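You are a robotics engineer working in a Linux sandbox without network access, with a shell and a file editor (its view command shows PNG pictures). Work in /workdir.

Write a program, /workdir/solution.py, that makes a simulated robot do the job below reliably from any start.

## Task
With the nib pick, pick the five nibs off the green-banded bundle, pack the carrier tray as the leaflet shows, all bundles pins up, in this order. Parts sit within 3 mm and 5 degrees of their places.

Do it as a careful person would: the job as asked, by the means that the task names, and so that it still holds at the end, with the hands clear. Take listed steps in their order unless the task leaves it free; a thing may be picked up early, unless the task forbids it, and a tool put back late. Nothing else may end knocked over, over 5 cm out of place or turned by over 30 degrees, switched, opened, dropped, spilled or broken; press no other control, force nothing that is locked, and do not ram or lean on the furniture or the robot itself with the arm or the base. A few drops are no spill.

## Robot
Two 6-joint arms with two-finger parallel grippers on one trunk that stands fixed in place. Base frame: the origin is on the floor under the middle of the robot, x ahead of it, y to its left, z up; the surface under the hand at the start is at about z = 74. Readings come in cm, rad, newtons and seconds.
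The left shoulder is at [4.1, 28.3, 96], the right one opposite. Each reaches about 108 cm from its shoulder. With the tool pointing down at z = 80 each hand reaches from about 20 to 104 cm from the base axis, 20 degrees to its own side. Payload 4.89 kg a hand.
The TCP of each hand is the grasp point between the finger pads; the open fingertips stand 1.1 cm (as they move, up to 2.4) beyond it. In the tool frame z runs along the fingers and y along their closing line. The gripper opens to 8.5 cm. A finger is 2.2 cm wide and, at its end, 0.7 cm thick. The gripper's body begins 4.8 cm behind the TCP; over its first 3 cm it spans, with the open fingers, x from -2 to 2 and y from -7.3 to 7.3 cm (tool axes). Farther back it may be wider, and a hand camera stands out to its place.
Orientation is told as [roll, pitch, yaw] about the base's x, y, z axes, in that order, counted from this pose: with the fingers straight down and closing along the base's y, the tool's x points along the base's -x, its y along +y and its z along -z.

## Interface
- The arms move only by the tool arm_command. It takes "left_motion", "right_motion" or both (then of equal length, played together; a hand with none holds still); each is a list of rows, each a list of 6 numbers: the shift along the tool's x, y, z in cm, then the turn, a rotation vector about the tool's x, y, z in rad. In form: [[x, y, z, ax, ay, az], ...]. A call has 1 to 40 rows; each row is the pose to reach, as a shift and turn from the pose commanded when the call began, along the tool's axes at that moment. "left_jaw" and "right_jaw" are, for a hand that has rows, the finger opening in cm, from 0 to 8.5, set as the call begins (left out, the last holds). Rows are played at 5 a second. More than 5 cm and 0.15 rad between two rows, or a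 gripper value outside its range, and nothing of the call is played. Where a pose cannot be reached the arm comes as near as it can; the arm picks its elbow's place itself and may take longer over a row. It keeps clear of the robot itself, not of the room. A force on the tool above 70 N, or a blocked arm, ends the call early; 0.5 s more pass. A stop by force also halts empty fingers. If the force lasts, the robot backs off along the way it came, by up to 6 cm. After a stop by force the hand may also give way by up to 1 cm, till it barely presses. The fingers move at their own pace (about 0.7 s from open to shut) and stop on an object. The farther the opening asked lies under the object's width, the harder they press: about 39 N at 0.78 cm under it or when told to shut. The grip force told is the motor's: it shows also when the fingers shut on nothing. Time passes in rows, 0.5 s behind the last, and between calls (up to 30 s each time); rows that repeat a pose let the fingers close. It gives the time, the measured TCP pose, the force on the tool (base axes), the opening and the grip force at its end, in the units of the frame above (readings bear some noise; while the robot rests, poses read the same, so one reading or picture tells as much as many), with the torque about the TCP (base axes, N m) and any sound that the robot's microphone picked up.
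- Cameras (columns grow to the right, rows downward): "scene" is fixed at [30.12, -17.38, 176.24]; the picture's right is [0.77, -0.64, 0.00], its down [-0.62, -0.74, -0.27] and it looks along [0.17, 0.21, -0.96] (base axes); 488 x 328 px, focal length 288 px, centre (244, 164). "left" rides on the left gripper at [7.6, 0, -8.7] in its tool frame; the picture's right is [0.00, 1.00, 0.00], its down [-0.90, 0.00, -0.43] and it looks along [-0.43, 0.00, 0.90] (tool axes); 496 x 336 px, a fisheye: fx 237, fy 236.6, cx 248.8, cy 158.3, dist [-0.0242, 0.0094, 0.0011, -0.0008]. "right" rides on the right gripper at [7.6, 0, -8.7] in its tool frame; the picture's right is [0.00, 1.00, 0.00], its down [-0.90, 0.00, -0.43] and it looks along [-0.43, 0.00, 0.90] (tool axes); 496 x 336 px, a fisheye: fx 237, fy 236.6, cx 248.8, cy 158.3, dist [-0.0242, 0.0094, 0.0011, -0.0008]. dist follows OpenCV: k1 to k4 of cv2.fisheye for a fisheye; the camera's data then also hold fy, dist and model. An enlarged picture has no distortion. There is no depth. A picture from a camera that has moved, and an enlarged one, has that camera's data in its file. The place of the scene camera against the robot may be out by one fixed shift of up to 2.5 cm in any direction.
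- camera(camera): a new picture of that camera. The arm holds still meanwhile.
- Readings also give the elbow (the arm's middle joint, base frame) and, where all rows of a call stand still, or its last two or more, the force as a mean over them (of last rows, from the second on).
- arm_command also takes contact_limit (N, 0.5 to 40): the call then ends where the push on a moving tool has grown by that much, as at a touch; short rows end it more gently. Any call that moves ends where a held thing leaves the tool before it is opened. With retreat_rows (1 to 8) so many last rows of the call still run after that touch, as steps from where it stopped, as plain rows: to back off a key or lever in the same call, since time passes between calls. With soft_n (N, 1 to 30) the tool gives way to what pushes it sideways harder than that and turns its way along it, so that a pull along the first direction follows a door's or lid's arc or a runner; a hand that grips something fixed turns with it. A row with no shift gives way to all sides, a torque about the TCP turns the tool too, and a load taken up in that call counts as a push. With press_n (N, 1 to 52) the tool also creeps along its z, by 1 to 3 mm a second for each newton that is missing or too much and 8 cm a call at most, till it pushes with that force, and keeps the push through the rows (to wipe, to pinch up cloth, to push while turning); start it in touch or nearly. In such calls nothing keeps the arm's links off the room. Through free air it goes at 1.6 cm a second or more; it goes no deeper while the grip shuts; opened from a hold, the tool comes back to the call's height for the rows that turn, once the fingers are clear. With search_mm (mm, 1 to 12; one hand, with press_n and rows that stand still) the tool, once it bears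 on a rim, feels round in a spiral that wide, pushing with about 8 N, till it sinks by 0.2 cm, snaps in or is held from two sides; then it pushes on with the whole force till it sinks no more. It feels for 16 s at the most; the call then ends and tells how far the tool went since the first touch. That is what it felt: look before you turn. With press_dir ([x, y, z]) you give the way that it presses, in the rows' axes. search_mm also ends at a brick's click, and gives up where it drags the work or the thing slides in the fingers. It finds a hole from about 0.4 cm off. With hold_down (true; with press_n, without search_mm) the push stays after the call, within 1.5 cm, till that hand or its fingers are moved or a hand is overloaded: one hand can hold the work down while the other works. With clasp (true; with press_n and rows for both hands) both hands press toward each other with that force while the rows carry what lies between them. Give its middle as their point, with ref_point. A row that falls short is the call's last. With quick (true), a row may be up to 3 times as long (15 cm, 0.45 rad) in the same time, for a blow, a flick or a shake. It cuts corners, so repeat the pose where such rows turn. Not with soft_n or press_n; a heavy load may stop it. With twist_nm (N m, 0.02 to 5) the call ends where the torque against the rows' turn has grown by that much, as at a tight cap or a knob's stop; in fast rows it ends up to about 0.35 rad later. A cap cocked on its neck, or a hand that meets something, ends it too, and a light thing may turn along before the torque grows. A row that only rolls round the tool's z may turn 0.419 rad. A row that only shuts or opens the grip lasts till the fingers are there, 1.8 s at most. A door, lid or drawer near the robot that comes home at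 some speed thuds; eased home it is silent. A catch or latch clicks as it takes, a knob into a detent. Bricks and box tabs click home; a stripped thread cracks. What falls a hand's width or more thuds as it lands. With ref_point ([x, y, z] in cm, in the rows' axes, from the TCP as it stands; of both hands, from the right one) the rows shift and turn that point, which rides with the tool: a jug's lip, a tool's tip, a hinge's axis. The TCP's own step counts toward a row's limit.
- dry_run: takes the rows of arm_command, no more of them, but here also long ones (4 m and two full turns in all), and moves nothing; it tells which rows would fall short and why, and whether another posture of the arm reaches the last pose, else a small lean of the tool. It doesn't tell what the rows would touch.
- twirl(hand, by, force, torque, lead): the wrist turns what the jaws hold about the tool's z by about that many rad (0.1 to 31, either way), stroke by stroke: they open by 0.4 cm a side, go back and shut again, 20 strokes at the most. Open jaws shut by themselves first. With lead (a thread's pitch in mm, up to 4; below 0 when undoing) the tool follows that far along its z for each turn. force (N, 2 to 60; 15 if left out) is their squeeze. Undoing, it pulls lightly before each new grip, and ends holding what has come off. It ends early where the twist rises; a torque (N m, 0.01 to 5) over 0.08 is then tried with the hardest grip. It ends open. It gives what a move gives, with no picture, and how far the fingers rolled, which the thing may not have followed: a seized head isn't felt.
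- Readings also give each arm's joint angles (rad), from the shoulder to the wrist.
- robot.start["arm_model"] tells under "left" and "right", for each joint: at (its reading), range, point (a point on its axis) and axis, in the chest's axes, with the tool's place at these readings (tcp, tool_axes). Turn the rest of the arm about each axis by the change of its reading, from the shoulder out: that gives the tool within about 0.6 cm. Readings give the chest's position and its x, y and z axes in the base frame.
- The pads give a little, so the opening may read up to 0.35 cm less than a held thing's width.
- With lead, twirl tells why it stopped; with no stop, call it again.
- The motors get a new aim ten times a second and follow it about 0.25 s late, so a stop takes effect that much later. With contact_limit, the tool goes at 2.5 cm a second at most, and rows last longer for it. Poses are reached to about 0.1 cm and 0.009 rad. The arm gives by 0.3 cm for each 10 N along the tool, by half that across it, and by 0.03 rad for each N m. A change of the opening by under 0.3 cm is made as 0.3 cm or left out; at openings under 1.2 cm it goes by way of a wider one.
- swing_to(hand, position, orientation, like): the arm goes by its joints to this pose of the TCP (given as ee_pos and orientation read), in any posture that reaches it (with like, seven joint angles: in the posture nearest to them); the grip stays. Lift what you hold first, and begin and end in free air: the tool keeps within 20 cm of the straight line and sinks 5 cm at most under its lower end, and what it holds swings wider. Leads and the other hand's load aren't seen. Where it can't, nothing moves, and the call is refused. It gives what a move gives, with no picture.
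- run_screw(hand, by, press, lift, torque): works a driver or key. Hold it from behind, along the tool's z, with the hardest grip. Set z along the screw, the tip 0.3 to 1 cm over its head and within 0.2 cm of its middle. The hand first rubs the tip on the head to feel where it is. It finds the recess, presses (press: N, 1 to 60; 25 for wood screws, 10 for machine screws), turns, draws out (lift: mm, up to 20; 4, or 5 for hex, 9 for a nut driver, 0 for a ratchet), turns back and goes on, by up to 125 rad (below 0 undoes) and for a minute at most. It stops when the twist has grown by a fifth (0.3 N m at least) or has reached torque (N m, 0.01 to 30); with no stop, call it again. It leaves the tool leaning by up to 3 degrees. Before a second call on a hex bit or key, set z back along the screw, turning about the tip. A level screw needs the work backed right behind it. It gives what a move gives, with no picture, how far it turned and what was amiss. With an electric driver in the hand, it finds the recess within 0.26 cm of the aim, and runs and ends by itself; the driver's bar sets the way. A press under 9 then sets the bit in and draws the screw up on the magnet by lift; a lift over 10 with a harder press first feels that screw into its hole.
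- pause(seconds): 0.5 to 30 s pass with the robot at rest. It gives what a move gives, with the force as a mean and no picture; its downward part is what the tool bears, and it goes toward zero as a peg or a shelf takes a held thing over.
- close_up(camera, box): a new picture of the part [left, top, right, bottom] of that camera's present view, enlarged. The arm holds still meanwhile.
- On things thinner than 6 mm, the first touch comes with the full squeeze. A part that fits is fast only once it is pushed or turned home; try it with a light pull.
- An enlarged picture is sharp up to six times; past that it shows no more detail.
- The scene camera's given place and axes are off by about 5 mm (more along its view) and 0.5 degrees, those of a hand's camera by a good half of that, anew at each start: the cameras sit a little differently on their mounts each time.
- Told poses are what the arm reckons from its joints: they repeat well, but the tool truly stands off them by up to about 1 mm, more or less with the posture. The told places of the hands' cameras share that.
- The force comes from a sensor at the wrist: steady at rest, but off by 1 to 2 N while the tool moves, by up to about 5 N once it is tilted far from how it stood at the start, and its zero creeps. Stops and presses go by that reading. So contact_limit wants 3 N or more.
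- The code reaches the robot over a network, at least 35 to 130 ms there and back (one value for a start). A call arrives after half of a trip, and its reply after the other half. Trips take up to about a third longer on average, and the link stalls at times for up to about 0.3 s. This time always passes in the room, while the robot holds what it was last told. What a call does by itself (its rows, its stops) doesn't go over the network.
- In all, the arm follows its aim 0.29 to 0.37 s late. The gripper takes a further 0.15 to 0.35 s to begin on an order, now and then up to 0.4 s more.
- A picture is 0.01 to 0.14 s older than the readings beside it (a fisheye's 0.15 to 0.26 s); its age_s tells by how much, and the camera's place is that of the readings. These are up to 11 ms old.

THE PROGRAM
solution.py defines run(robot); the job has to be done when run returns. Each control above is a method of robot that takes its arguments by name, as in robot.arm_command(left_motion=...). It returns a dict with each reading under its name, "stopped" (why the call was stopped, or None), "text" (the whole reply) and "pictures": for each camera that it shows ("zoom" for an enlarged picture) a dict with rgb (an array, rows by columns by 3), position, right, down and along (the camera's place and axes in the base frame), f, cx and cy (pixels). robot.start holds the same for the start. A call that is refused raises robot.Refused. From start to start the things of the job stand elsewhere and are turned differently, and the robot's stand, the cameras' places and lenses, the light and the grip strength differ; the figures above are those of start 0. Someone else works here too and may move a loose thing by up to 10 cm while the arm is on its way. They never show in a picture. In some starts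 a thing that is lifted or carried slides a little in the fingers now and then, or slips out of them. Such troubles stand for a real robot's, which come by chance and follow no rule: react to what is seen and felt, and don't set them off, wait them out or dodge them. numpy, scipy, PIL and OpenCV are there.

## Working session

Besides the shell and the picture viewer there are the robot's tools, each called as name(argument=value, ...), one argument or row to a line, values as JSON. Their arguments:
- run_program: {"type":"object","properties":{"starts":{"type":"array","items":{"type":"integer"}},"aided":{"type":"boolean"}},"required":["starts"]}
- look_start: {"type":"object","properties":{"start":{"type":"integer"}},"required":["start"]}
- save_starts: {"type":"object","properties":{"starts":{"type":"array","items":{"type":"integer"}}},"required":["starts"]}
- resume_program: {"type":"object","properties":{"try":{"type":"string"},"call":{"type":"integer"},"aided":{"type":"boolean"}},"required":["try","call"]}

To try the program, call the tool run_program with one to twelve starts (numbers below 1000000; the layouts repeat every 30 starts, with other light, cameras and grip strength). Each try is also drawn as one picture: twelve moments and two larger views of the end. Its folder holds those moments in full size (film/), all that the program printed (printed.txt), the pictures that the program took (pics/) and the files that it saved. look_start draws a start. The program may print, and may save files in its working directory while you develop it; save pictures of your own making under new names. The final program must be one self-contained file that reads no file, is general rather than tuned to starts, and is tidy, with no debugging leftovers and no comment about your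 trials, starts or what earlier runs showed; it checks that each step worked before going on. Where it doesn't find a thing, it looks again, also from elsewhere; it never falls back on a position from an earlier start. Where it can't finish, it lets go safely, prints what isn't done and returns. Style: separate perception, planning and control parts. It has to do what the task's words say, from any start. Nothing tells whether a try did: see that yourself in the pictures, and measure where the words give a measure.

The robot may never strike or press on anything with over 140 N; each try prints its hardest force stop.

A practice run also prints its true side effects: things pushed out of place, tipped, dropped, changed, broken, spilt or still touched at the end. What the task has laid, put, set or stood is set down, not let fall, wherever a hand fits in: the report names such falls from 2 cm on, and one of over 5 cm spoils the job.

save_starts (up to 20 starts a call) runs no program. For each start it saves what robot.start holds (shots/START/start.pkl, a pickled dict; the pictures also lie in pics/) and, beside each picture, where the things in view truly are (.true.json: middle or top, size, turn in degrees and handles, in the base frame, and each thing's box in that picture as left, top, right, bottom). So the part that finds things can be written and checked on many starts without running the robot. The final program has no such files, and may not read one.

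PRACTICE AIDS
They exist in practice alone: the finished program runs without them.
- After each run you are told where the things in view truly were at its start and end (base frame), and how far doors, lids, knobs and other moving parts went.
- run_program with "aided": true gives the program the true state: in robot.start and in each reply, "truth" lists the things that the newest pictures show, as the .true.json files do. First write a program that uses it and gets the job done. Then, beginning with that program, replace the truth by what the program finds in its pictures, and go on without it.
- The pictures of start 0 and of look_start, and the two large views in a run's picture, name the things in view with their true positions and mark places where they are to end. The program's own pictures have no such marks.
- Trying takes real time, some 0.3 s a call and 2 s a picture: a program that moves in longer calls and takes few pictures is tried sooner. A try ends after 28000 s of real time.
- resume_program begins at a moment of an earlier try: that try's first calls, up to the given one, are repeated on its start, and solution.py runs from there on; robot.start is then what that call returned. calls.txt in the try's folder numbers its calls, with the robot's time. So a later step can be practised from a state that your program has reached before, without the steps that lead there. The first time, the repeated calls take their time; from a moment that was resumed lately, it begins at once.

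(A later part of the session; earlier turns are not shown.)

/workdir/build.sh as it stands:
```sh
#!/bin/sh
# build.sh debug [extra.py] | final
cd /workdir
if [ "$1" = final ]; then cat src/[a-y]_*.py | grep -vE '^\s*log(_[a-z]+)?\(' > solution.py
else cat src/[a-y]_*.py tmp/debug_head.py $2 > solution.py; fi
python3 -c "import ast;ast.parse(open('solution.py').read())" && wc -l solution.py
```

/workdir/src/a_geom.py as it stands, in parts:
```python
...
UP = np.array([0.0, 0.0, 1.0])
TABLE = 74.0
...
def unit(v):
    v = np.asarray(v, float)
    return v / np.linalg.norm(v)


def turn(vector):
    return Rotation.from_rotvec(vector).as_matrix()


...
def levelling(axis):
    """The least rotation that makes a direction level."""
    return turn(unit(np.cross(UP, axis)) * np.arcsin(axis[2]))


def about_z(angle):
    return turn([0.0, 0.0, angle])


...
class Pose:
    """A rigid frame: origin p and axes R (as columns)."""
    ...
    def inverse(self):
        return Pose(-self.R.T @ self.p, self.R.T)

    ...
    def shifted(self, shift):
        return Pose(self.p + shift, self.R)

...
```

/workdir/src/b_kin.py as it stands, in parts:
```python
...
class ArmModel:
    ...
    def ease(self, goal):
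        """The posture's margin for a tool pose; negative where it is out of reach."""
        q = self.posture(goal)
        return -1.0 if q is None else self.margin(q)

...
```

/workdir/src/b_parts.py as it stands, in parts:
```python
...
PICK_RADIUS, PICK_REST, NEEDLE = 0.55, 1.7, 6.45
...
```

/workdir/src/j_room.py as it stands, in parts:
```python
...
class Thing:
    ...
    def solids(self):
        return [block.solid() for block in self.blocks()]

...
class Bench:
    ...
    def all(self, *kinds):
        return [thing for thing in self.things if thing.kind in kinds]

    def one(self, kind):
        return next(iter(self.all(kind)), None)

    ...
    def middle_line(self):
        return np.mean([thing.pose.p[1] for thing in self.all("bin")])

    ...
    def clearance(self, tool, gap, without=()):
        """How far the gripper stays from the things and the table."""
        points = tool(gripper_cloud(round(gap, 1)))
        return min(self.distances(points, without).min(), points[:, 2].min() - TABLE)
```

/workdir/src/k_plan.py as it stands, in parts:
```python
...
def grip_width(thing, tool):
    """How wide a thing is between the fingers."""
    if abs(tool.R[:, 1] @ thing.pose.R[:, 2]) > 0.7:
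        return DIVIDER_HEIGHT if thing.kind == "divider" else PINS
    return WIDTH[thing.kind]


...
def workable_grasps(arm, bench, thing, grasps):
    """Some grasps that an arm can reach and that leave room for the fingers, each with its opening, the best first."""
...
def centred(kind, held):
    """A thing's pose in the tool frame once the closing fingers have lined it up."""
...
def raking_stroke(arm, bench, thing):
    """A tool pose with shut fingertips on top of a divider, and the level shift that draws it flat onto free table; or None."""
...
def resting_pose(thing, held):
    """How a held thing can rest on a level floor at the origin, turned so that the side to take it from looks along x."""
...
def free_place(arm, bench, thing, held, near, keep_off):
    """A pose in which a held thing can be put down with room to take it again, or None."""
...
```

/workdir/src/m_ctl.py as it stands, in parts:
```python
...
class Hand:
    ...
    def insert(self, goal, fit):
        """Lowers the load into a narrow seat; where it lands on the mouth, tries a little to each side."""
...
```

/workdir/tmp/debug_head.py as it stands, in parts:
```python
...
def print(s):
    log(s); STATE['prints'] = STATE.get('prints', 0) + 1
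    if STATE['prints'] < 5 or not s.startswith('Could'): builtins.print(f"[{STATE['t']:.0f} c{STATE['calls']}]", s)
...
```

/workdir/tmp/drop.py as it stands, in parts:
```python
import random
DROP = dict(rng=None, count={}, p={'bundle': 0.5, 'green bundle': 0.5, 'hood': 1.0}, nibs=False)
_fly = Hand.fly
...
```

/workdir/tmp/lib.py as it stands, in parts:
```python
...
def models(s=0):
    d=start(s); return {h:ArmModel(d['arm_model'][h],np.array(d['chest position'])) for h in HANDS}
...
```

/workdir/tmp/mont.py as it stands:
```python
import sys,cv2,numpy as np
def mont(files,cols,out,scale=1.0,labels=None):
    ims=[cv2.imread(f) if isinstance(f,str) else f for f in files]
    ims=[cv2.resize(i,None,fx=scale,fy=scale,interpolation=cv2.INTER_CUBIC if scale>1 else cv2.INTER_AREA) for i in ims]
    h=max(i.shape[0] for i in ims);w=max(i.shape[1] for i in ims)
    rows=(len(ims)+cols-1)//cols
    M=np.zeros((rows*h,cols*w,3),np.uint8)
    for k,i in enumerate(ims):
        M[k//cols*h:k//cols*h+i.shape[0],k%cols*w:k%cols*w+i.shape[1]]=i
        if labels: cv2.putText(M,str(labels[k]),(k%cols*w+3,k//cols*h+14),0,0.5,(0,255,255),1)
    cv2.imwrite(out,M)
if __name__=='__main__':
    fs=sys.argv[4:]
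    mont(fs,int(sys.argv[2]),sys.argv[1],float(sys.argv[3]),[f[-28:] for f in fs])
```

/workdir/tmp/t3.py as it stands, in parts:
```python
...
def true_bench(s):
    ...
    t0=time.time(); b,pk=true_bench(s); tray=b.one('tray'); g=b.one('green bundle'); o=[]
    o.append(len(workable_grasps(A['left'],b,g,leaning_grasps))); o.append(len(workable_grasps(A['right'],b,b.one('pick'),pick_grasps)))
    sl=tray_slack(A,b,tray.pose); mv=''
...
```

```bash
cd /workdir && echo "def log_round(*a): pass" >> tmp/lib.py && sed -i 's/pick_grasps/working_grasp/' tmp/t3.py && nproc && time python3 tmp/t3.py && sed -n 85,110p src/k_plan.py && cat src/i_fallen.py
```

```text
2
89.5
0 [6, 2] 5.0  [0, 0, 0, 0] [5, 6, 13, 10, 8, 6, 8, 6] 0 1.2
1 [10, 2] 0.5  [0, 0, 0, 0] [5, 4, 14, 10, 6, 8, 8, 4] 0 1.1
2 [4, 2] -7.2 ([-9.0, 1.5], -15, [4, 8]) [0, 0, 0, 12] [5, 4, 14, 10, 4, 11, 8, 4] 11 1.7
3 [4, 2] -1.5 ([-2.0, 1.5], 0, [8, 14]) [0, 0, 0, 0] [5, 4, 16, 8, 6, 8, 6, 4] 0 1.2
4 [6, 2] 6.4  [0, 0, 0, 0] [4, 6, 12, 10, 6, 6, 6, 6] 0 1.1
5 [12, 2] -10.2 ([-8.0, -6.0], -15, [10, 8]) [0, 0, 0, 0] [5, 4, 10, 10, 4, 6, 8, 4] 0 1.5
6 [2, 2] -1.2 ([-3.0, 0.0], 0, [12, 8]) [0, 14, 0, 5] [4, 4, 12, 10, 4, 6, 8, 4] 11 1.6
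7 [6, 2] 0.2  [0, 0, 0, 0] [5, 4, 16, 10, 6, 8, 6, 4] 0 1.1
8 [13, 2] -9.1 ([-9.0, 4.5], 0, [8, 6]) [0, 0, 0, 0] [5, 4, 16, 10, 4, 6, 6, 4] 0 1.3
9 [10, 2] 0.2  [0, 0, 0, 0] [5, 2, 13, 10, 6, 8, 8, 2] 0 1.0
10 [5, 2] -9.9 ([-9.0, -6.0], 0, [8, 4]) [0, 0, 0, 0] [5, 4, 16, 10, 4, 6, 8, 4] 11 1.5
11 [2, 2] 5.3  [0, 0, 0, 0] [5, 6, 12, 10, 6, 6, 8, 6] 0 1.2
12 [2, 2] -0.5 ([-1.0, -1.5], 0, [16, 12]) [0, 0, 5, 0] [4, 4, 16, 8, 6, 8, 6, 4] 0 1.3
13 [12, 2] -6.9 ([-9.0, 0.0], 0, [8, 8]) [0, 0, 0, 2] [5, 4, 16, 10, 4, 6, 6, 4] 11 1.4
14 [12, 2] -7.0 ([-7.0, -4.5], 0, [14, 8]) [0, 0, 0, 0] [5, 4, 16, 10, 4, 6, 8, 2] 0 1.5
15 [4, 2] -2.8 ([0.0, 1.5], 0, [12, 16]) [None, 0, 0, 0] [4, 4, 13, 10, 6, 6, 6, 4] 0 1.2
16 [2, 2] -4.2 ([-5.0, -1.5], 0, [10, 8]) [0, 0, 0, 0] [5, 4, 16, 10, 4, 6, 8, 4] 0 1.0
17 [6, 2] -8.9 ([-10.0, 4.5], 15, [4, 8]) [0, 0, 0, 12] [5, 4, 10, 10, 4, 8, 8, 4] 11 1.5
18 [4, 2] -2.3 ([-3.0, 1.5], 0, [8, 10]) [0, 0, 0, 0] [6, 4, 12, 8, 6, 8, 8, 4] 0 1.3
19 [10, 2] -15.5 ([-18.0, 0.0], 0, [12, 12]) [0, 14, 0, 2] [5, 2, 16, 10, 2, 6, 8, 4] 11 2.3
20 [10, 2] -6.1 ([-6.0, 4.5], 0, [10, 16]) [0, 0, 0, 0] [5, 4, 14, 10, 8, 8, 6, 6] 0 1.3
21 [10, 2] 1.7  [0, 0, 0, 0] [4, 6, 14, 10, 6, 8, 8, 6] 0 1.2
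22 [6, 2] 3.0  [0, 0, 0, 0] [5, 4, 10, 10, 4, 6, 8, 4] 0 1.1
23 [2, 2] 7.9  [0, 0, 0, 0] [5, 6, 14, 8, 8, 6, 6, 6] 0 1.3
24 [12, 2] 3.2  [0, 0, 0, 0] [5, 6, 16, 10, 6, 8, 6, 6] 0 1.1
25 [10, 2] 2.6  [0, 0, 0, 0] [5, 6, 14, 8, 6, 8, 6, 6] 0 1.1
26 [4, 2] -10.5 ([-11.0, -4.5], 15, [6, 20]) [0, 0, 0, 2] [5, 2, 16, 10, 2, 8, 8, 2] 11 1.9
27 [7, 2] -0.8 ([-2.0, 0.0], 0, [12, 16]) [0, 0, 0, 0] [4, 2, 16, 6, 2, 6, 8, 2] 0 1.4
28 [12, 2] -4.0 ([-4.0, -3.0], 0, [10, 8]) [0, 0, 0, 0] [5, 4, 16, 10, 6, 8, 6, 4] 0 1.2
29 [10, 2] 10.1  [0, 0, 0, 0] [5, 4, 12, 10, 6, 5, 8, 4] 0 1.2
        yield 6 * abs(tilt) + 3 * abs(pitch), tips @ Pose(-UP * fingertip(0.3))


def edge_grasps(pose):
    """Across a flat divider, near an end, so that the other hand can take its middle."""
    for along, end, yaw in itertools.product((6.3, 5.5, 7.0, 7.4, 7.7, 7.9, 4.0, 0.0), (-1, 1), (0, np.pi)):
        tips = Pose(pose.p - UP * 0.02, about_z(pose.yaw)) @ Pose([end * along, 0, 0], tool_axes(yaw))
        yield abs(along - 6.3), tips @ Pose(-UP * fingertip(DIVIDER_HEIGHT))


def askew_divider_grasps(pose):
    """Across its edges from the upper face, or on its faces from the upper edge."""
    face, edge = (pose.R[:, axis] * np.sign(pose.R[2, axis]) for axis in (1, 2))
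    ways = [(face, edge, -depth, DIVIDER_HEIGHT) for depth in (0.5, 0.25, 0.05)]
    ways += [(edge, face, DIVIDER_HEIGHT / 2 - depth, DIVIDER_THICK) for depth in (1.6, 1.1, 0.7)]
    for (out, across, height, width), along, pitch, camera in itertools.product(ways, np.linspace(-7, 7, 11), (0, 0.35, -0.35), (-1, 1)):
        way_in = -turn(across * pitch) @ out
        if way_in[2] < -0.6:
            tips = Pose(pose([along, 0, 0]) + out * height, axes_along(way_in, camera * across))
            yield 2 * way_in[2] + abs(along) / 10 + height + 2 * abs(pitch), backed(tips, fingertip(width))


def knob_grasps(pose):
    """On the hood's knob, square to its sides; pitched where that helps to reach it."""
    for quarter, pitch in itertools.product(range(4), (0, 0.2, 0.35, 0.5, 0.65)):
        tips = pose @ Pose(UP * (HOOD_ROOF + 0.2 + 1.1 * np.sin(pitch)), tool_axes(quarter * np.pi / 2, pitch))


# -------------------------------------------------- perception: fallen things
# A fallen thing may lean on others, so its pose is searched in all freedoms, in views from several sides.
# The search starts at marks that show from all sides, and is scored by probes: pairs of points of which
# the first should be brighter in some channel by about `full`, or, where that is negative, about as bright.
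# A thing that is round about its x or z axis has its probes given with the other of the two toward the camera.

Probe = collections.namedtuple("Probe", "channel first second full")
Search = collections.namedtuple("Search", "marked marks attitudes probes round_axis edges")


def log_grey(rgb):
    return np.log(greyness(rgb) + 10)


def tint(rgb):
    return np.clip(warmth(rgb), -5, 35)


def blurred(image, sigma):
    return cv2.GaussianBlur(np.float32(image), (0, 0), sigma)


def attitudes(order, *angles):
    """All rotations that combine the given Euler angles in degrees."""
    return Rotation.from_euler(order, list(itertools.product(*angles)), degrees=True).as_matrix()


def facing(rotations, axis, toward):
    """Rotations spun about their own x or z axis till the other of the two is nearest to a direction."""
    own = rotations[..., axis]
    side = np.cross(own, toward) * (axis - 1)
    side /= np.linalg.norm(side, axis=-1, keepdims=True)
    return np.stack([own, side, np.cross(side, own) * (axis - 1)][::1 - axis], axis=-1)


def probe(channel, points, step, full):
    """Compares the points with those one step on."""
    return Probe(channel, np.array(points, float), np.add(points, step), full)


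def lattice(xs, ys, zs):
    return np.array(list(itertools.product(xs, ys, zs)), float)


def bundle_search(green):
    waist = np.array([heading(a) * 2.08 + UP * BAND for a in np.linspace(-1.2, 1.2, 9)])
    probes = [probe(vividness, waist, UP * side * 0.6, 15) for side in (-1, 1)]
    probes += [probe(log_grey, lattice([0], [side * 1.7], (0.5, 1.3, 2.1, 3.8, 4.6, 5.3)), [0, side * 0.7, 0], 0.3) for side in (-1, 1)]
    return Search(lambda rgb, scale: 3 * blurred(band_pixels(rgb, green), 0.15 * scale), [[2.08, 0, BAND]],
                  attitudes("ZYZ", range(0, 360, 12), range(6, 90, 12), range(90, 271, 30)), probes, 2,
                  lambda view, pose, reach: [body_edges(view, pose, reach, 0.4), band_edges(view, pose, reach, 1.1)])


def hood_search():
    blue = lambda rgb: np.clip(blueness(rgb), 0, 0.5)
    edge = lattice([HOOD_HALF - 0.25], np.linspace(-7.6, 7.6, 10), [HOOD_ROOF])
    probes = [probe(blue_excess, ring(0.7, 5.4, 8), ring(1.5, 0, 8), 60)]
    probes += [probe(log_grey, edge @ about_z(angle).T, heading(angle) * 0.5, 0.04) for angle in np.arange(4) * np.pi / 2]
    return Search(lambda rgb, scale: 5 * (blurred(blue(rgb), 0.6 * scale) - blurred(blue(rgb), 2.0 * scale)), [UP * 5.4],
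                  attitudes("ZYX", range(0, 90, 4), range(-36, 37, 6), range(-36, 37, 6)), probes, None,
                  lambda view, pose, reach: [hood_edges(view, pose, reach), knob_edges(view, pose, reach)])


def pick_search():
    shaft, along = lattice(np.linspace(-4.3, 3.7, 9), [0], [0]), heading(0)
    probes = [probe(tint, shaft, [0, side * 1.0, 0], 12) for side in (-1, 1)]
    probes += [probe(log_grey, [along * -4.3], along * -1.5, 0.7), probe(log_grey, [along * 5.0], along * -10.8, 1.0),
               probe(tint, [along * 3.6], along * 1.1, 12), probe(tint, shaft[:-1], along, -12)]
    return Search(lambda rgb, scale: (blurred(tint(rgb), 0.25 * scale) - blurred(tint(rgb), scale)) / 6, shaft[::2],
                  attitudes("ZYX", range(0, 360, 5), range(-40, 41, 8), [0]), probes, 0, pick_edges)


def divider_search():
    def slots(rgb, scale):
        disc = cv2.getStructuringElement(cv2.MORPH_ELLIPSE, (int(0.9 * scale) | 1,) * 2)
        return 8 * blurred(np.minimum(cv2.morphologyEx(log_grey(rgb), cv2.MORPH_BLACKHAT, disc), 0.5), 0.3 * scale)

    beside = lattice([x + side for x in (-SLOT, SLOT) for side in (-0.6, 0.6)], [0], (0.4, 1.0, 1.5))
    along, ends = (-6.8, -5.3, -3.8, -1.2, 0, 1.2, 3.8, 5.3, 6.8), lattice((-7.3, 7.3), [0], (-1.2, 0, 1.2))
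    probes = [probe(log_grey, beside, (np.sign(beside) * SLOT - beside) * [1, 0, 0], 0.2), probe(log_grey, ends, np.sign(ends) * [0.6, 0, 0], 0.2),
              probe(log_grey, lattice(np.arange(-6.8, 6, 1.7), [0], [-1.0]), [1.7, 0, 0], -0.15),
              probe(log_grey, lattice(along, [0], [-1.3]), UP * 2.6, -0.15)]
    probes += [probe(log_grey, lattice(along, [0], [side * 1.6]), UP * side * 0.6, 0.2) for side in (-1, 1)]
    return Search(slots, [[SLOT, 0, 1.0]], attitudes("ZYX", range(0, 360, 4), range(-30, 31, 6), range(0, 360, 20)), probes, None,
                  lambda view, pose, reach: [Edges(view, pose, *outline(view, pose, [PLATE]), greyness(view.rgb), reach, 6, share=0.9)])


SEARCHES = {"bundle": lambda: bundle_search(False), "green bundle": lambda: bundle_search(True),
            "hood": hood_search, "pick": pick_search, "divider": divider_search}


def sightings(views, marked, centre, half, count=16):
    """The points over the bench at which at least three views show a mark, the clearest first."""
    grid = np.moveaxis(np.mgrid[-half:half:0.25, -half:half:0.25, 0.1:14:0.25], 0, -1) + [*centre[:2], TABLE]
    shown = []
    for view in views:
        pixels = view.project(grid)
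        shown.append(view.sample(pixels, marked(view.rgb, view.scale(centre))) * view.shows(pixels))
    shown = np.sort(shown, axis=0)
    score = np.tanh(shown).mean(axis=0) * (shown[-3] > 0.3)
    peaks = (score == ndimage.maximum_filter(score, 9)) & (score > 0)
    return grid[peaks][np.argsort(-score[peaks])[:count]]


class Scorer:
    """Tells how well poses of a thing explain some views, which are blurred by about `blur` cm."""

    def __init__(self, views, search, centre, blur):
        self.views, self.search = views, search
        self.images = [{probe.channel: blurred(probe.channel(view.rgb), blur * view.scale(centre)) for probe in search.probes} for view in views]

    def __call__(self, origins, rotations, depth=None):
        probes = self.search.probes[:depth]
        sums, seen = np.zeros((2, len(probes), len(origins)))
        for view, images in zip(self.views, self.images):
            axis = self.search.round_axis
            axes = (rotations if axis is None else facing(rotations, axis, view.eye.p - origins)).transpose(0, 2, 1)
            for index, (channel, first, second, full) in enumerate(probes):
                first, second = (view.project(points @ axes + origins[:, None]) for points in (first, second))
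                step, shown = np.tanh((view.sample(first, images[channel]) - view.sample(second, images[channel])) / full), view.shows(first)
                sums[index] += np.mean(shown * (step if full > 0 else 1 - 2 * np.abs(step)), axis=1)
                seen[index] += shown.mean(axis=1)
        shares = sums / np.maximum(seen, 0.7 * len(self.views))
        return 0.7 * shares.mean(axis=0) + 0.3 * shares.min(axis=0)

    def climb(self, origins, rotations, step, random, tries=24):
        """Moves each pose to the best of some random ones about `step` cm from it; gives the poses and their scores."""
        points = np.vstack([probe.first for probe in self.search.probes])
        middle, count = points.mean(axis=0), len(origins)
        reach = np.sqrt(np.sum(points.var(axis=0)) - points.var(axis=0) + 0.5)
        twists = random.normal(size=(count, tries, 6)) * (random.random((count, tries, 6)) < 0.6) * step
        twists[:, 0] = 0
        turned = rotations[:, None] @ turn((twists[..., 3:] / reach).reshape(-1, 3)).reshape(count, tries, 3, 3)
        shifted = (origins + rotations @ middle)[:, None] + twists[..., :3] - turned @ middle
        scores = self(shifted.reshape(-1, 3), turned.reshape(-1, 3, 3)).reshape(count, tries)
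        best = np.arange(count), scores.argmax(axis=1)
        return shifted[best], turned[best], scores[best]


def best_near(point, coarse, fine):
    """The best pose that has one of its marks at about a point, with its score."""
    search, random = coarse.search, np.random.default_rng(0)
    rotations = np.repeat(search.attitudes, len(search.marks), axis=0)
    origins = point - (search.attitudes @ np.transpose(search.marks)).transpose(0, 2, 1).reshape(-1, 3)
    likely = np.argsort(-coarse(origins, rotations, 1))[:1500]
    origins, rotations = origins[likely], rotations[likely]
    scores = coarse(origins, rotations)
    for count, step in ((96, 0.5), (64, 0.4), (32, 0.3), (16, 0.3), (8, 0.2), (6, 0.2), (4, 0.12), (1, 0.1)):
        kept = np.argsort(-scores)[:count]
        origins, rotations, scores = (coarse if step > 0.25 else fine).climb(origins[kept], rotations[kept], step, random, 24 + 200 // count)
    return Pose(origins[0], rotations[0]), scores[0]


def fallen(kind, views, centre, half):
    """Poses, in any attitude, of the things of a kind that lie within about `half` cm of a point; the clearest first."""
    search, found = SEARCHES[kind](), []
    coarse, fine = (Scorer(views, search, centre, blur) for blur in (0.25, 0.08))
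    measure = lambda pose, reach: [edges for view in views for edges in search.edges(view, pose, reach)]
    for point in sightings(views, search.marked, centre, half):
        pose, score = best_near(point, coarse, fine)
        if score < 0.5:
            continue
        pose, share = fit_pose(pose, measure, free(0.3, 0.3, 0.3, 0.08, 0.08, 0.08), np.array([0.6, 0.4, 0.25, 0.2]) * views[0].scale(pose.p), 1.3)
        if kind in BUNDLES:
            pose = max((pose, flipped(pose)), key=lambda end: sum(cap_likeness(view, end) or 0 for view in views))
        if search.round_axis is not None:
            pose.R = facing(pose.R, search.round_axis, UP)
        log("fallen", kind, pose.p, np.degrees(np.arccos(pose.R[2, 2])).round(), round(score, 2), round(share, 2))
        found.append((score + share, pose))
    return [pose for merit, pose in sorted(found, key=lambda hit: -hit[0]) if merit > 1.3]
real	0m40.770s
user	0m40.638s
sys	0m0.096s
```

```bash
cd /workdir && cat > tmp/t9.py <<'EOF'
import sys,time; sys.path.insert(0,'tmp')
from lib import *
from t3 import true_bench
A=models(0); rng=np.random.default_rng(1)
a=unit([.3,.4,.5]); print('levelling', levelling(a)@a, levelling(-a)@-a)
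for s in (0,4,15,19):
    b,pk=true_bench(s); tray=b.one('tray')
    # a bundle that leans on a bin's wall
    for trial in range(4):
        t=b.all('bundle')[trial]; old=t.pose; bn=b.all('bin')[0].pose
        ang=rng.uniform(0,6.28); tilt=np.radians(rng.choice([25,65,115,155]))
        R=about_z(ang)@turn([0,tilt,0]); mid=np.array([b.front+10,b.middle_line(),TABLE+3.6])
        t.pose=Pose(mid-R[:,2]*3.0,R); t.askew=True
        t0=time.time(); G=workable_grasps(A['left'],b,t,askew_bundle_grasps); t1=time.time()
        o=f'{s} bundle tilt {np.degrees(tilt):.0f} n {len(G)} {t1-t0:.1f}s'
        if G:
            tool=G[0][0]; held=centred(t.kind,tool.inverse()@t.pose); base=resting_pose(t,held)
            P=free_place(A['left'],b,t,held,t.middle,[]); o+=f' toolz {tool.R[:,2].round(2)} base z {base.R[:,2].round(2)} place {P and P.p.round(1)} toolz there {P and (P@held.inverse()).R[:,2].round(2)} {time.time()-t1:.1f}s'
        print(o); t.pose,t.askew=old,False
    for trial in range(4):
        t=b.all('divider')[trial]; old=t.pose
        ang=rng.uniform(0,6.28); roll=np.radians(rng.choice([30,60,80,110,150])); R=about_z(ang)@turn([0,rng.uniform(-.15,.15),0])@turn([roll,0,0])
        t.pose=Pose([b.front+12,b.middle_line(),0],R); t.pose.p[2]=TABLE-np.vstack(t.solids())[:,2].min(); t.askew=True
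        t0=time.time(); G=workable_grasps(A['left'],b,t,askew_divider_grasps); t1=time.time()
        o=f'{s} divider roll {np.degrees(roll):.0f} n {len(G)} {t1-t0:.1f}s'
        if G:
            tool=G[0][0]; held=centred(t.kind,tool.inverse()@t.pose); base=resting_pose(t,held)
            P=free_place(A['left'],b,t,held,t.middle,[]); o+=f' w {grip_width(t,tool)} toolz {tool.R[:,2].round(2)} base z {base.R[:,2].round(2)} {base.p} place {P and P.p.round(1)} toolz there {P and (P@held.inverse()).R[:,2].round(2)} {time.time()-t1:.1f}s'
        t1=time.time(); K=raking_stroke(A['left'],b,t); o+=f' rake {K and K[1].round(1)} {time.time()-t1:.1f}s'
        print(o); t.pose,t.askew=old,False
    t=b.one('hood'); old=t.pose
    for trial in range(2):
        R=about_z(rng.uniform(0,6.28))@turn([0,.35,0]); t.pose=Pose([b.front+12,b.middle_line(),0],R); t.pose.p[2]=TABLE-np.vstack(t.solids())[:,2].min(); t.askew=True
        t0=time.time(); G=workable_grasps(A['right'],b,t,knob_grasps); t1=time.time(); o=f'{s} hood n {len(G)} {t1-t0:.1f}s'
        if G:
            tool=G[0][0]; held=centred(t.kind,tool.inverse()@t.pose); P=free_place(A['right'],b,t,held,t.middle,[]); o+=f' place {P and P.p.round(1)} {P and P.R[:,2]} toolz there {P and (P@held.inverse()).R[:,2].round(2)} {time.time()-t1:.1f}s'
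        print(o)
    t.pose,t.askew=old,False
    t=b.one('pick'); old=t.pose
    for trial in range(2):
        R=about_z(rng.uniform(0,6.28))@turn([0,.2*trial,0]); t.pose=Pose([b.front+14,b.middle_line(),0],R); t.pose.p[2]=TABLE-np.vstack(t.solids())[:,2].min(); t.askew=bool(trial)
        t0=time.time(); G=workable_grasps(A['right'],b,t,stowing_grasps); t1=time.time(); o=f'{s} pick n {len(G)} {t1-t0:.1f}s'
        if G:
            tool=G[0][0]; held=centred(t.kind,tool.inverse()@t.pose); there=b.one('rest').pose.shifted(UP*PICK_REST)@held.inverse(); o+=f' toolz there {there.R[:,2].round(2)} ease {A["right"].ease(there):.2f} clear {b.clearance(there,2.6,[t]):.2f}'
        print(o)
    t.pose,t.askew=old,False
EOF
python3 tmp/t9.py
```

```text
levelling [ 0.6  0.8 -0. ] [-0.6 -0.8  0. ]
0 bundle tilt 155 n 12 0.1s toolz [ 0.34  0.02 -0.94] base z [ 1.  0. -0.] place [53.5 -1.6 76. ] toolz there [ 0.35 -0.61 -0.71] 0.1s
0 bundle tilt 155 n 12 0.1s toolz [-0.21 -0.27 -0.94] base z [ 1.  0. -0.] place [53.5 -2.6 76. ] toolz there [ 0.    0.71 -0.71] 0.1s
0 bundle tilt 25 n 12 0.1s toolz [ 0.32 -0.11 -0.94] base z [1. 0. 0.] place [56.5 -6.7 76. ] toolz there [ 0.35 -0.61 -0.71] 0.0s
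0 bundle tilt 65 n 8 0.1s toolz [-0.08  0.04 -1.  ] base z [ 1.  0. -0.] place [56.5 -6.7 76. ] toolz there [ 0.17 -0.3  -0.94] 0.0s
0 divider roll 60 n 0 0.5s rake [ 1.9 -3.5  0. ] 0.0s
0 divider roll 80 n 28 0.3s w 3.8 toolz [-0.04 -0.18 -0.98] base z [-0. -1.  0.] [0.   0.   0.15] place [54.  -1.2 74.2] toolz there [ 0. -0. -1.] 0.0s rake [-1.   5.9  0. ] 0.1s
0 divider roll 150 n 4 0.1s w 0.3 toolz [-0.05  0.5  -0.86] base z [-0.  0. -1.] [0.  0.  1.9] place [54.  -1.2 75.9] toolz there [-0. -0. -1.] 0.0s rake [-1.4  5.8  0. ] 0.0s
0 divider roll 60 n 0 0.4s rake [ 1.3 -3.8  0. ] 0.1s
0 hood n 4 0.1s place [ 73.5 -23.7  74. ] [0. 0. 1.] toolz there [-0.  0. -1.] 0.1s
0 hood n 4 0.0s place [ 73.5 -23.7  74. ] [0. 0. 1.] toolz there [ 0.  0. -1.] 0.0s
0 pick n 10 0.1s toolz there [ 0.  0. -1.] ease 0.84 clear 0.94
0 pick n 2 0.0s toolz there [ 0.  0. -1.] ease 0.84 clear 0.94
4 bundle tilt 25 n 12 0.1s toolz [-0.   -0.34 -0.94] base z [ 1.  0. -0.] place [53.5  3.8 76. ] toolz there [-0.35  0.61 -0.71] 0.1s
4 bundle tilt 65 n 17 0.3s toolz [ 0.09  0.66 -0.75] base z [ 1. -0. -0.] place [55.   2.6 76. ] toolz there [ 0.    0.34 -0.94] 0.1s
4 bundle tilt 115 n 19 0.3s toolz [ 0.11  0.66 -0.75] base z [ 1.  0. -0.] place [56.4 -1.4 76. ] toolz there [-0.17  0.3  -0.94] 0.1s
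4 bundle tilt 155 n 4 0.1s toolz [ 0.05  0.34 -0.94] base z [ 1.  0. -0.] place [52.1 -0.3 76. ] toolz there [ 0.71  0.   -0.71] 0.1s
4 divider roll 150 n 8 0.1s w 0.3 toolz [-0.21  0.46 -0.86] base z [-0.  0. -1.] [0.  0.  1.9] place [54.   2.7 75.9] toolz there [-0. -0. -1.] 0.1s rake [-3.9 -1.   0. ] 0.0s
4 divider roll 60 n 0 0.5s rake [-3.8 -1.3  0. ] 0.0s
4 divider roll 80 n 0 0.5s rake None 0.3s
4 divider roll 110 n 16 0.6s w 3.8 toolz [ 0.31 -0.18 -0.93] base z [-0. -1.  0.] [0.   0.   0.15] place [52.5 20.7 74.2] toolz there [ 0. -0. -1.] 0.2s rake None 0.2s
4 hood n 2 0.0s place [ 75.  -13.8  74. ] [0. 0. 1.] toolz there [-0.  0. -1.] 0.0s
4 hood n 2 0.0s place [ 75.  -13.8  74. ] [0. 0. 1.] toolz there [ 0. -0. -1.] 0.0s
4 pick n 10 0.2s toolz there [ 0.  0. -1.] ease 1.06 clear 0.94
4 pick n 3 0.4s toolz there [ 0.  0. -1.] ease 0.95 clear 0.30
15 bundle tilt 155 n 8 0.1s toolz [-0.02  0.4  -0.92] base z [ 1. -0. -0.] place [ 62.1 -16.2  76. ] toolz there [ 0.71 -0.   -0.71] 0.1s
15 bundle tilt 155 n 12 0.2s toolz [ 0.1   0.39 -0.92] base z [ 1. -0. -0.] place [ 62.1 -16.2  76. ] toolz there [ 0.71 -0.   -0.71] 0.1s
15 bundle tilt 65 n 16 0.2s toolz [-0.01  0.09 -1.  ] base z [ 1.  0. -0.] place [ 66.5 -13.7  76. ] toolz there [ 0.17  0.3  -0.94] 0.1s
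15 bundle tilt 155 n 12 0.1s toolz [ 0.28  0.29 -0.92] base z [ 1.  0. -0.] place [ 62.1 -16.2  76. ] toolz there [ 0.71  0.   -0.71] 0.1s
15 divider roll 150 n 16 0.2s w 0.3 toolz [-0.12  0.49 -0.86] base z [-0. -0. -1.] [0.  0.  1.9] place [ 64.  -13.2  75.9] toolz there [ 0.  0. -1.] 0.0s rake [ 3.6 -1.8  0. ] 0.0s
15 divider roll 110 n 2 0.4s w 3.8 toolz [ 0.29  0.19 -0.94] base z [-0. -1.  0.] [0.   0.   0.15] place [ 67.  -17.7  74.2] toolz there [ 0.  0. -1.] 0.1s rake [ 3.4 -7.3  0. ] 0.0s
15 divider roll 150 n 14 0.6s w 0.3 toolz [-0.5  -0.04 -0.86] base z [-0. -0. -1.] [0.  0.  1.9] place [ 64.  -13.2  75.9] toolz there [ 0. -0. -1.] 0.0s rake [ 1.8 -7.8  0. ] 0.0s
15 divider roll 30 n 16 0.7s w 0.3 toolz [-0.52 -0.05 -0.85] base z [0. 0. 1.] [0.  0.  1.9] place [ 64.  -13.2  75.9] toolz there [-0.    0.34 -0.94] 0.0s rake [ 3.7 -1.4  0. ] 0.0s
15 hood n 4 0.0s place [ 82.  -31.2  74. ] [0. 0. 1.] toolz there [ 0. -0. -1.] 0.0s
15 hood n 4 0.0s place [ 82.  -31.2  74. ] [0. 0. 1.] toolz there [ 0. -0. -1.] 0.0s
15 pick n 0 1.3s
15 pick n 4 0.3s toolz there [ 0.3  -0.   -0.96] ease 0.80 clear 0.20
19 bundle tilt 155 n 12 0.1s toolz [ 0.05 -0.34 -0.94] base z [ 1. -0. -0.] place [75.   2.7 76. ] toolz there [ 0.    0.71 -0.71] 0.1s
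19 bundle tilt 25 n 12 0.1s toolz [-0.21 -0.27 -0.94] base z [ 1. -0. -0.] place [77.6  7.1 76. ] toolz there [ 0.61  0.35 -0.71] 0.1s
19 bundle tilt 65 n 14 0.2s toolz [-0.02 -0.09 -1.  ] base z [ 1.  0. -0.] place [72.   8.2 76. ] toolz there [-0.17  0.3  -0.94] 0.0s
19 bundle tilt 155 n 12 0.1s toolz [ 0.07 -0.34 -0.94] base z [ 1.  0. -0.] place [75.   2.7 76. ] toolz there [ 0.    0.71 -0.71] 0.1s
19 divider roll 110 n 52 0.6s w 3.8 toolz [-0.35 -0.01 -0.94] base z [-0. -1.  0.] [0.   0.   0.15] place [77.   5.6 74.2] toolz there [ 0. -0. -1.] 0.1s rake [ 2.9 -2.7  0. ] 0.0s
19 divider roll 110 n 36 0.4s w 3.8 toolz [ 0.17  0.31 -0.93] base z [-0. -1.  0.] [0.   0.   0.15] place None toolz there None 2.2s rake [ 3.9 -0.9  0. ] 0.0s
19 divider roll 60 n 0 0.5s rake [ 4.  -0.5  0. ] 0.1s
19 divider roll 150 n 24 0.6s w 0.3 toolz [-0.06  0.52 -0.85] base z [-0. -0. -1.] [0.  0.  1.9] place [74.   5.6 75.9] toolz there [ 0.34  0.   -0.94] 0.0s rake [5.1 3.2 0. ] 0.0s
19 hood n 2 0.0s place [78.5  1.1 74. ] [0. 0. 1.] toolz there [ 0. -0. -1.] 0.1s
19 hood n 4 0.0s place [78.5  1.1 74. ] [0. 0. 1.] toolz there [ 0.  0. -1.] 0.1s
19 pick n 18 0.2s toolz there [ 0.  0. -1.] ease 1.14 clear 0.94
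19 pick n 2 0.0s toolz there [-0. -0. -1.] ease 1.14 clear 0.94
```

```bash
cd /workdir && sed -i "s/p={'bundle': 0.5, 'green bundle': 0.5, 'hood': 1.0}/p={'bundle': 0.25, 'green bundle': 0.3, 'hood': 0.8, 'divider': 0.3}/" tmp/drop.py && ./build.sh debug tmp/drop.py
```

```text
2880 solution.py
```

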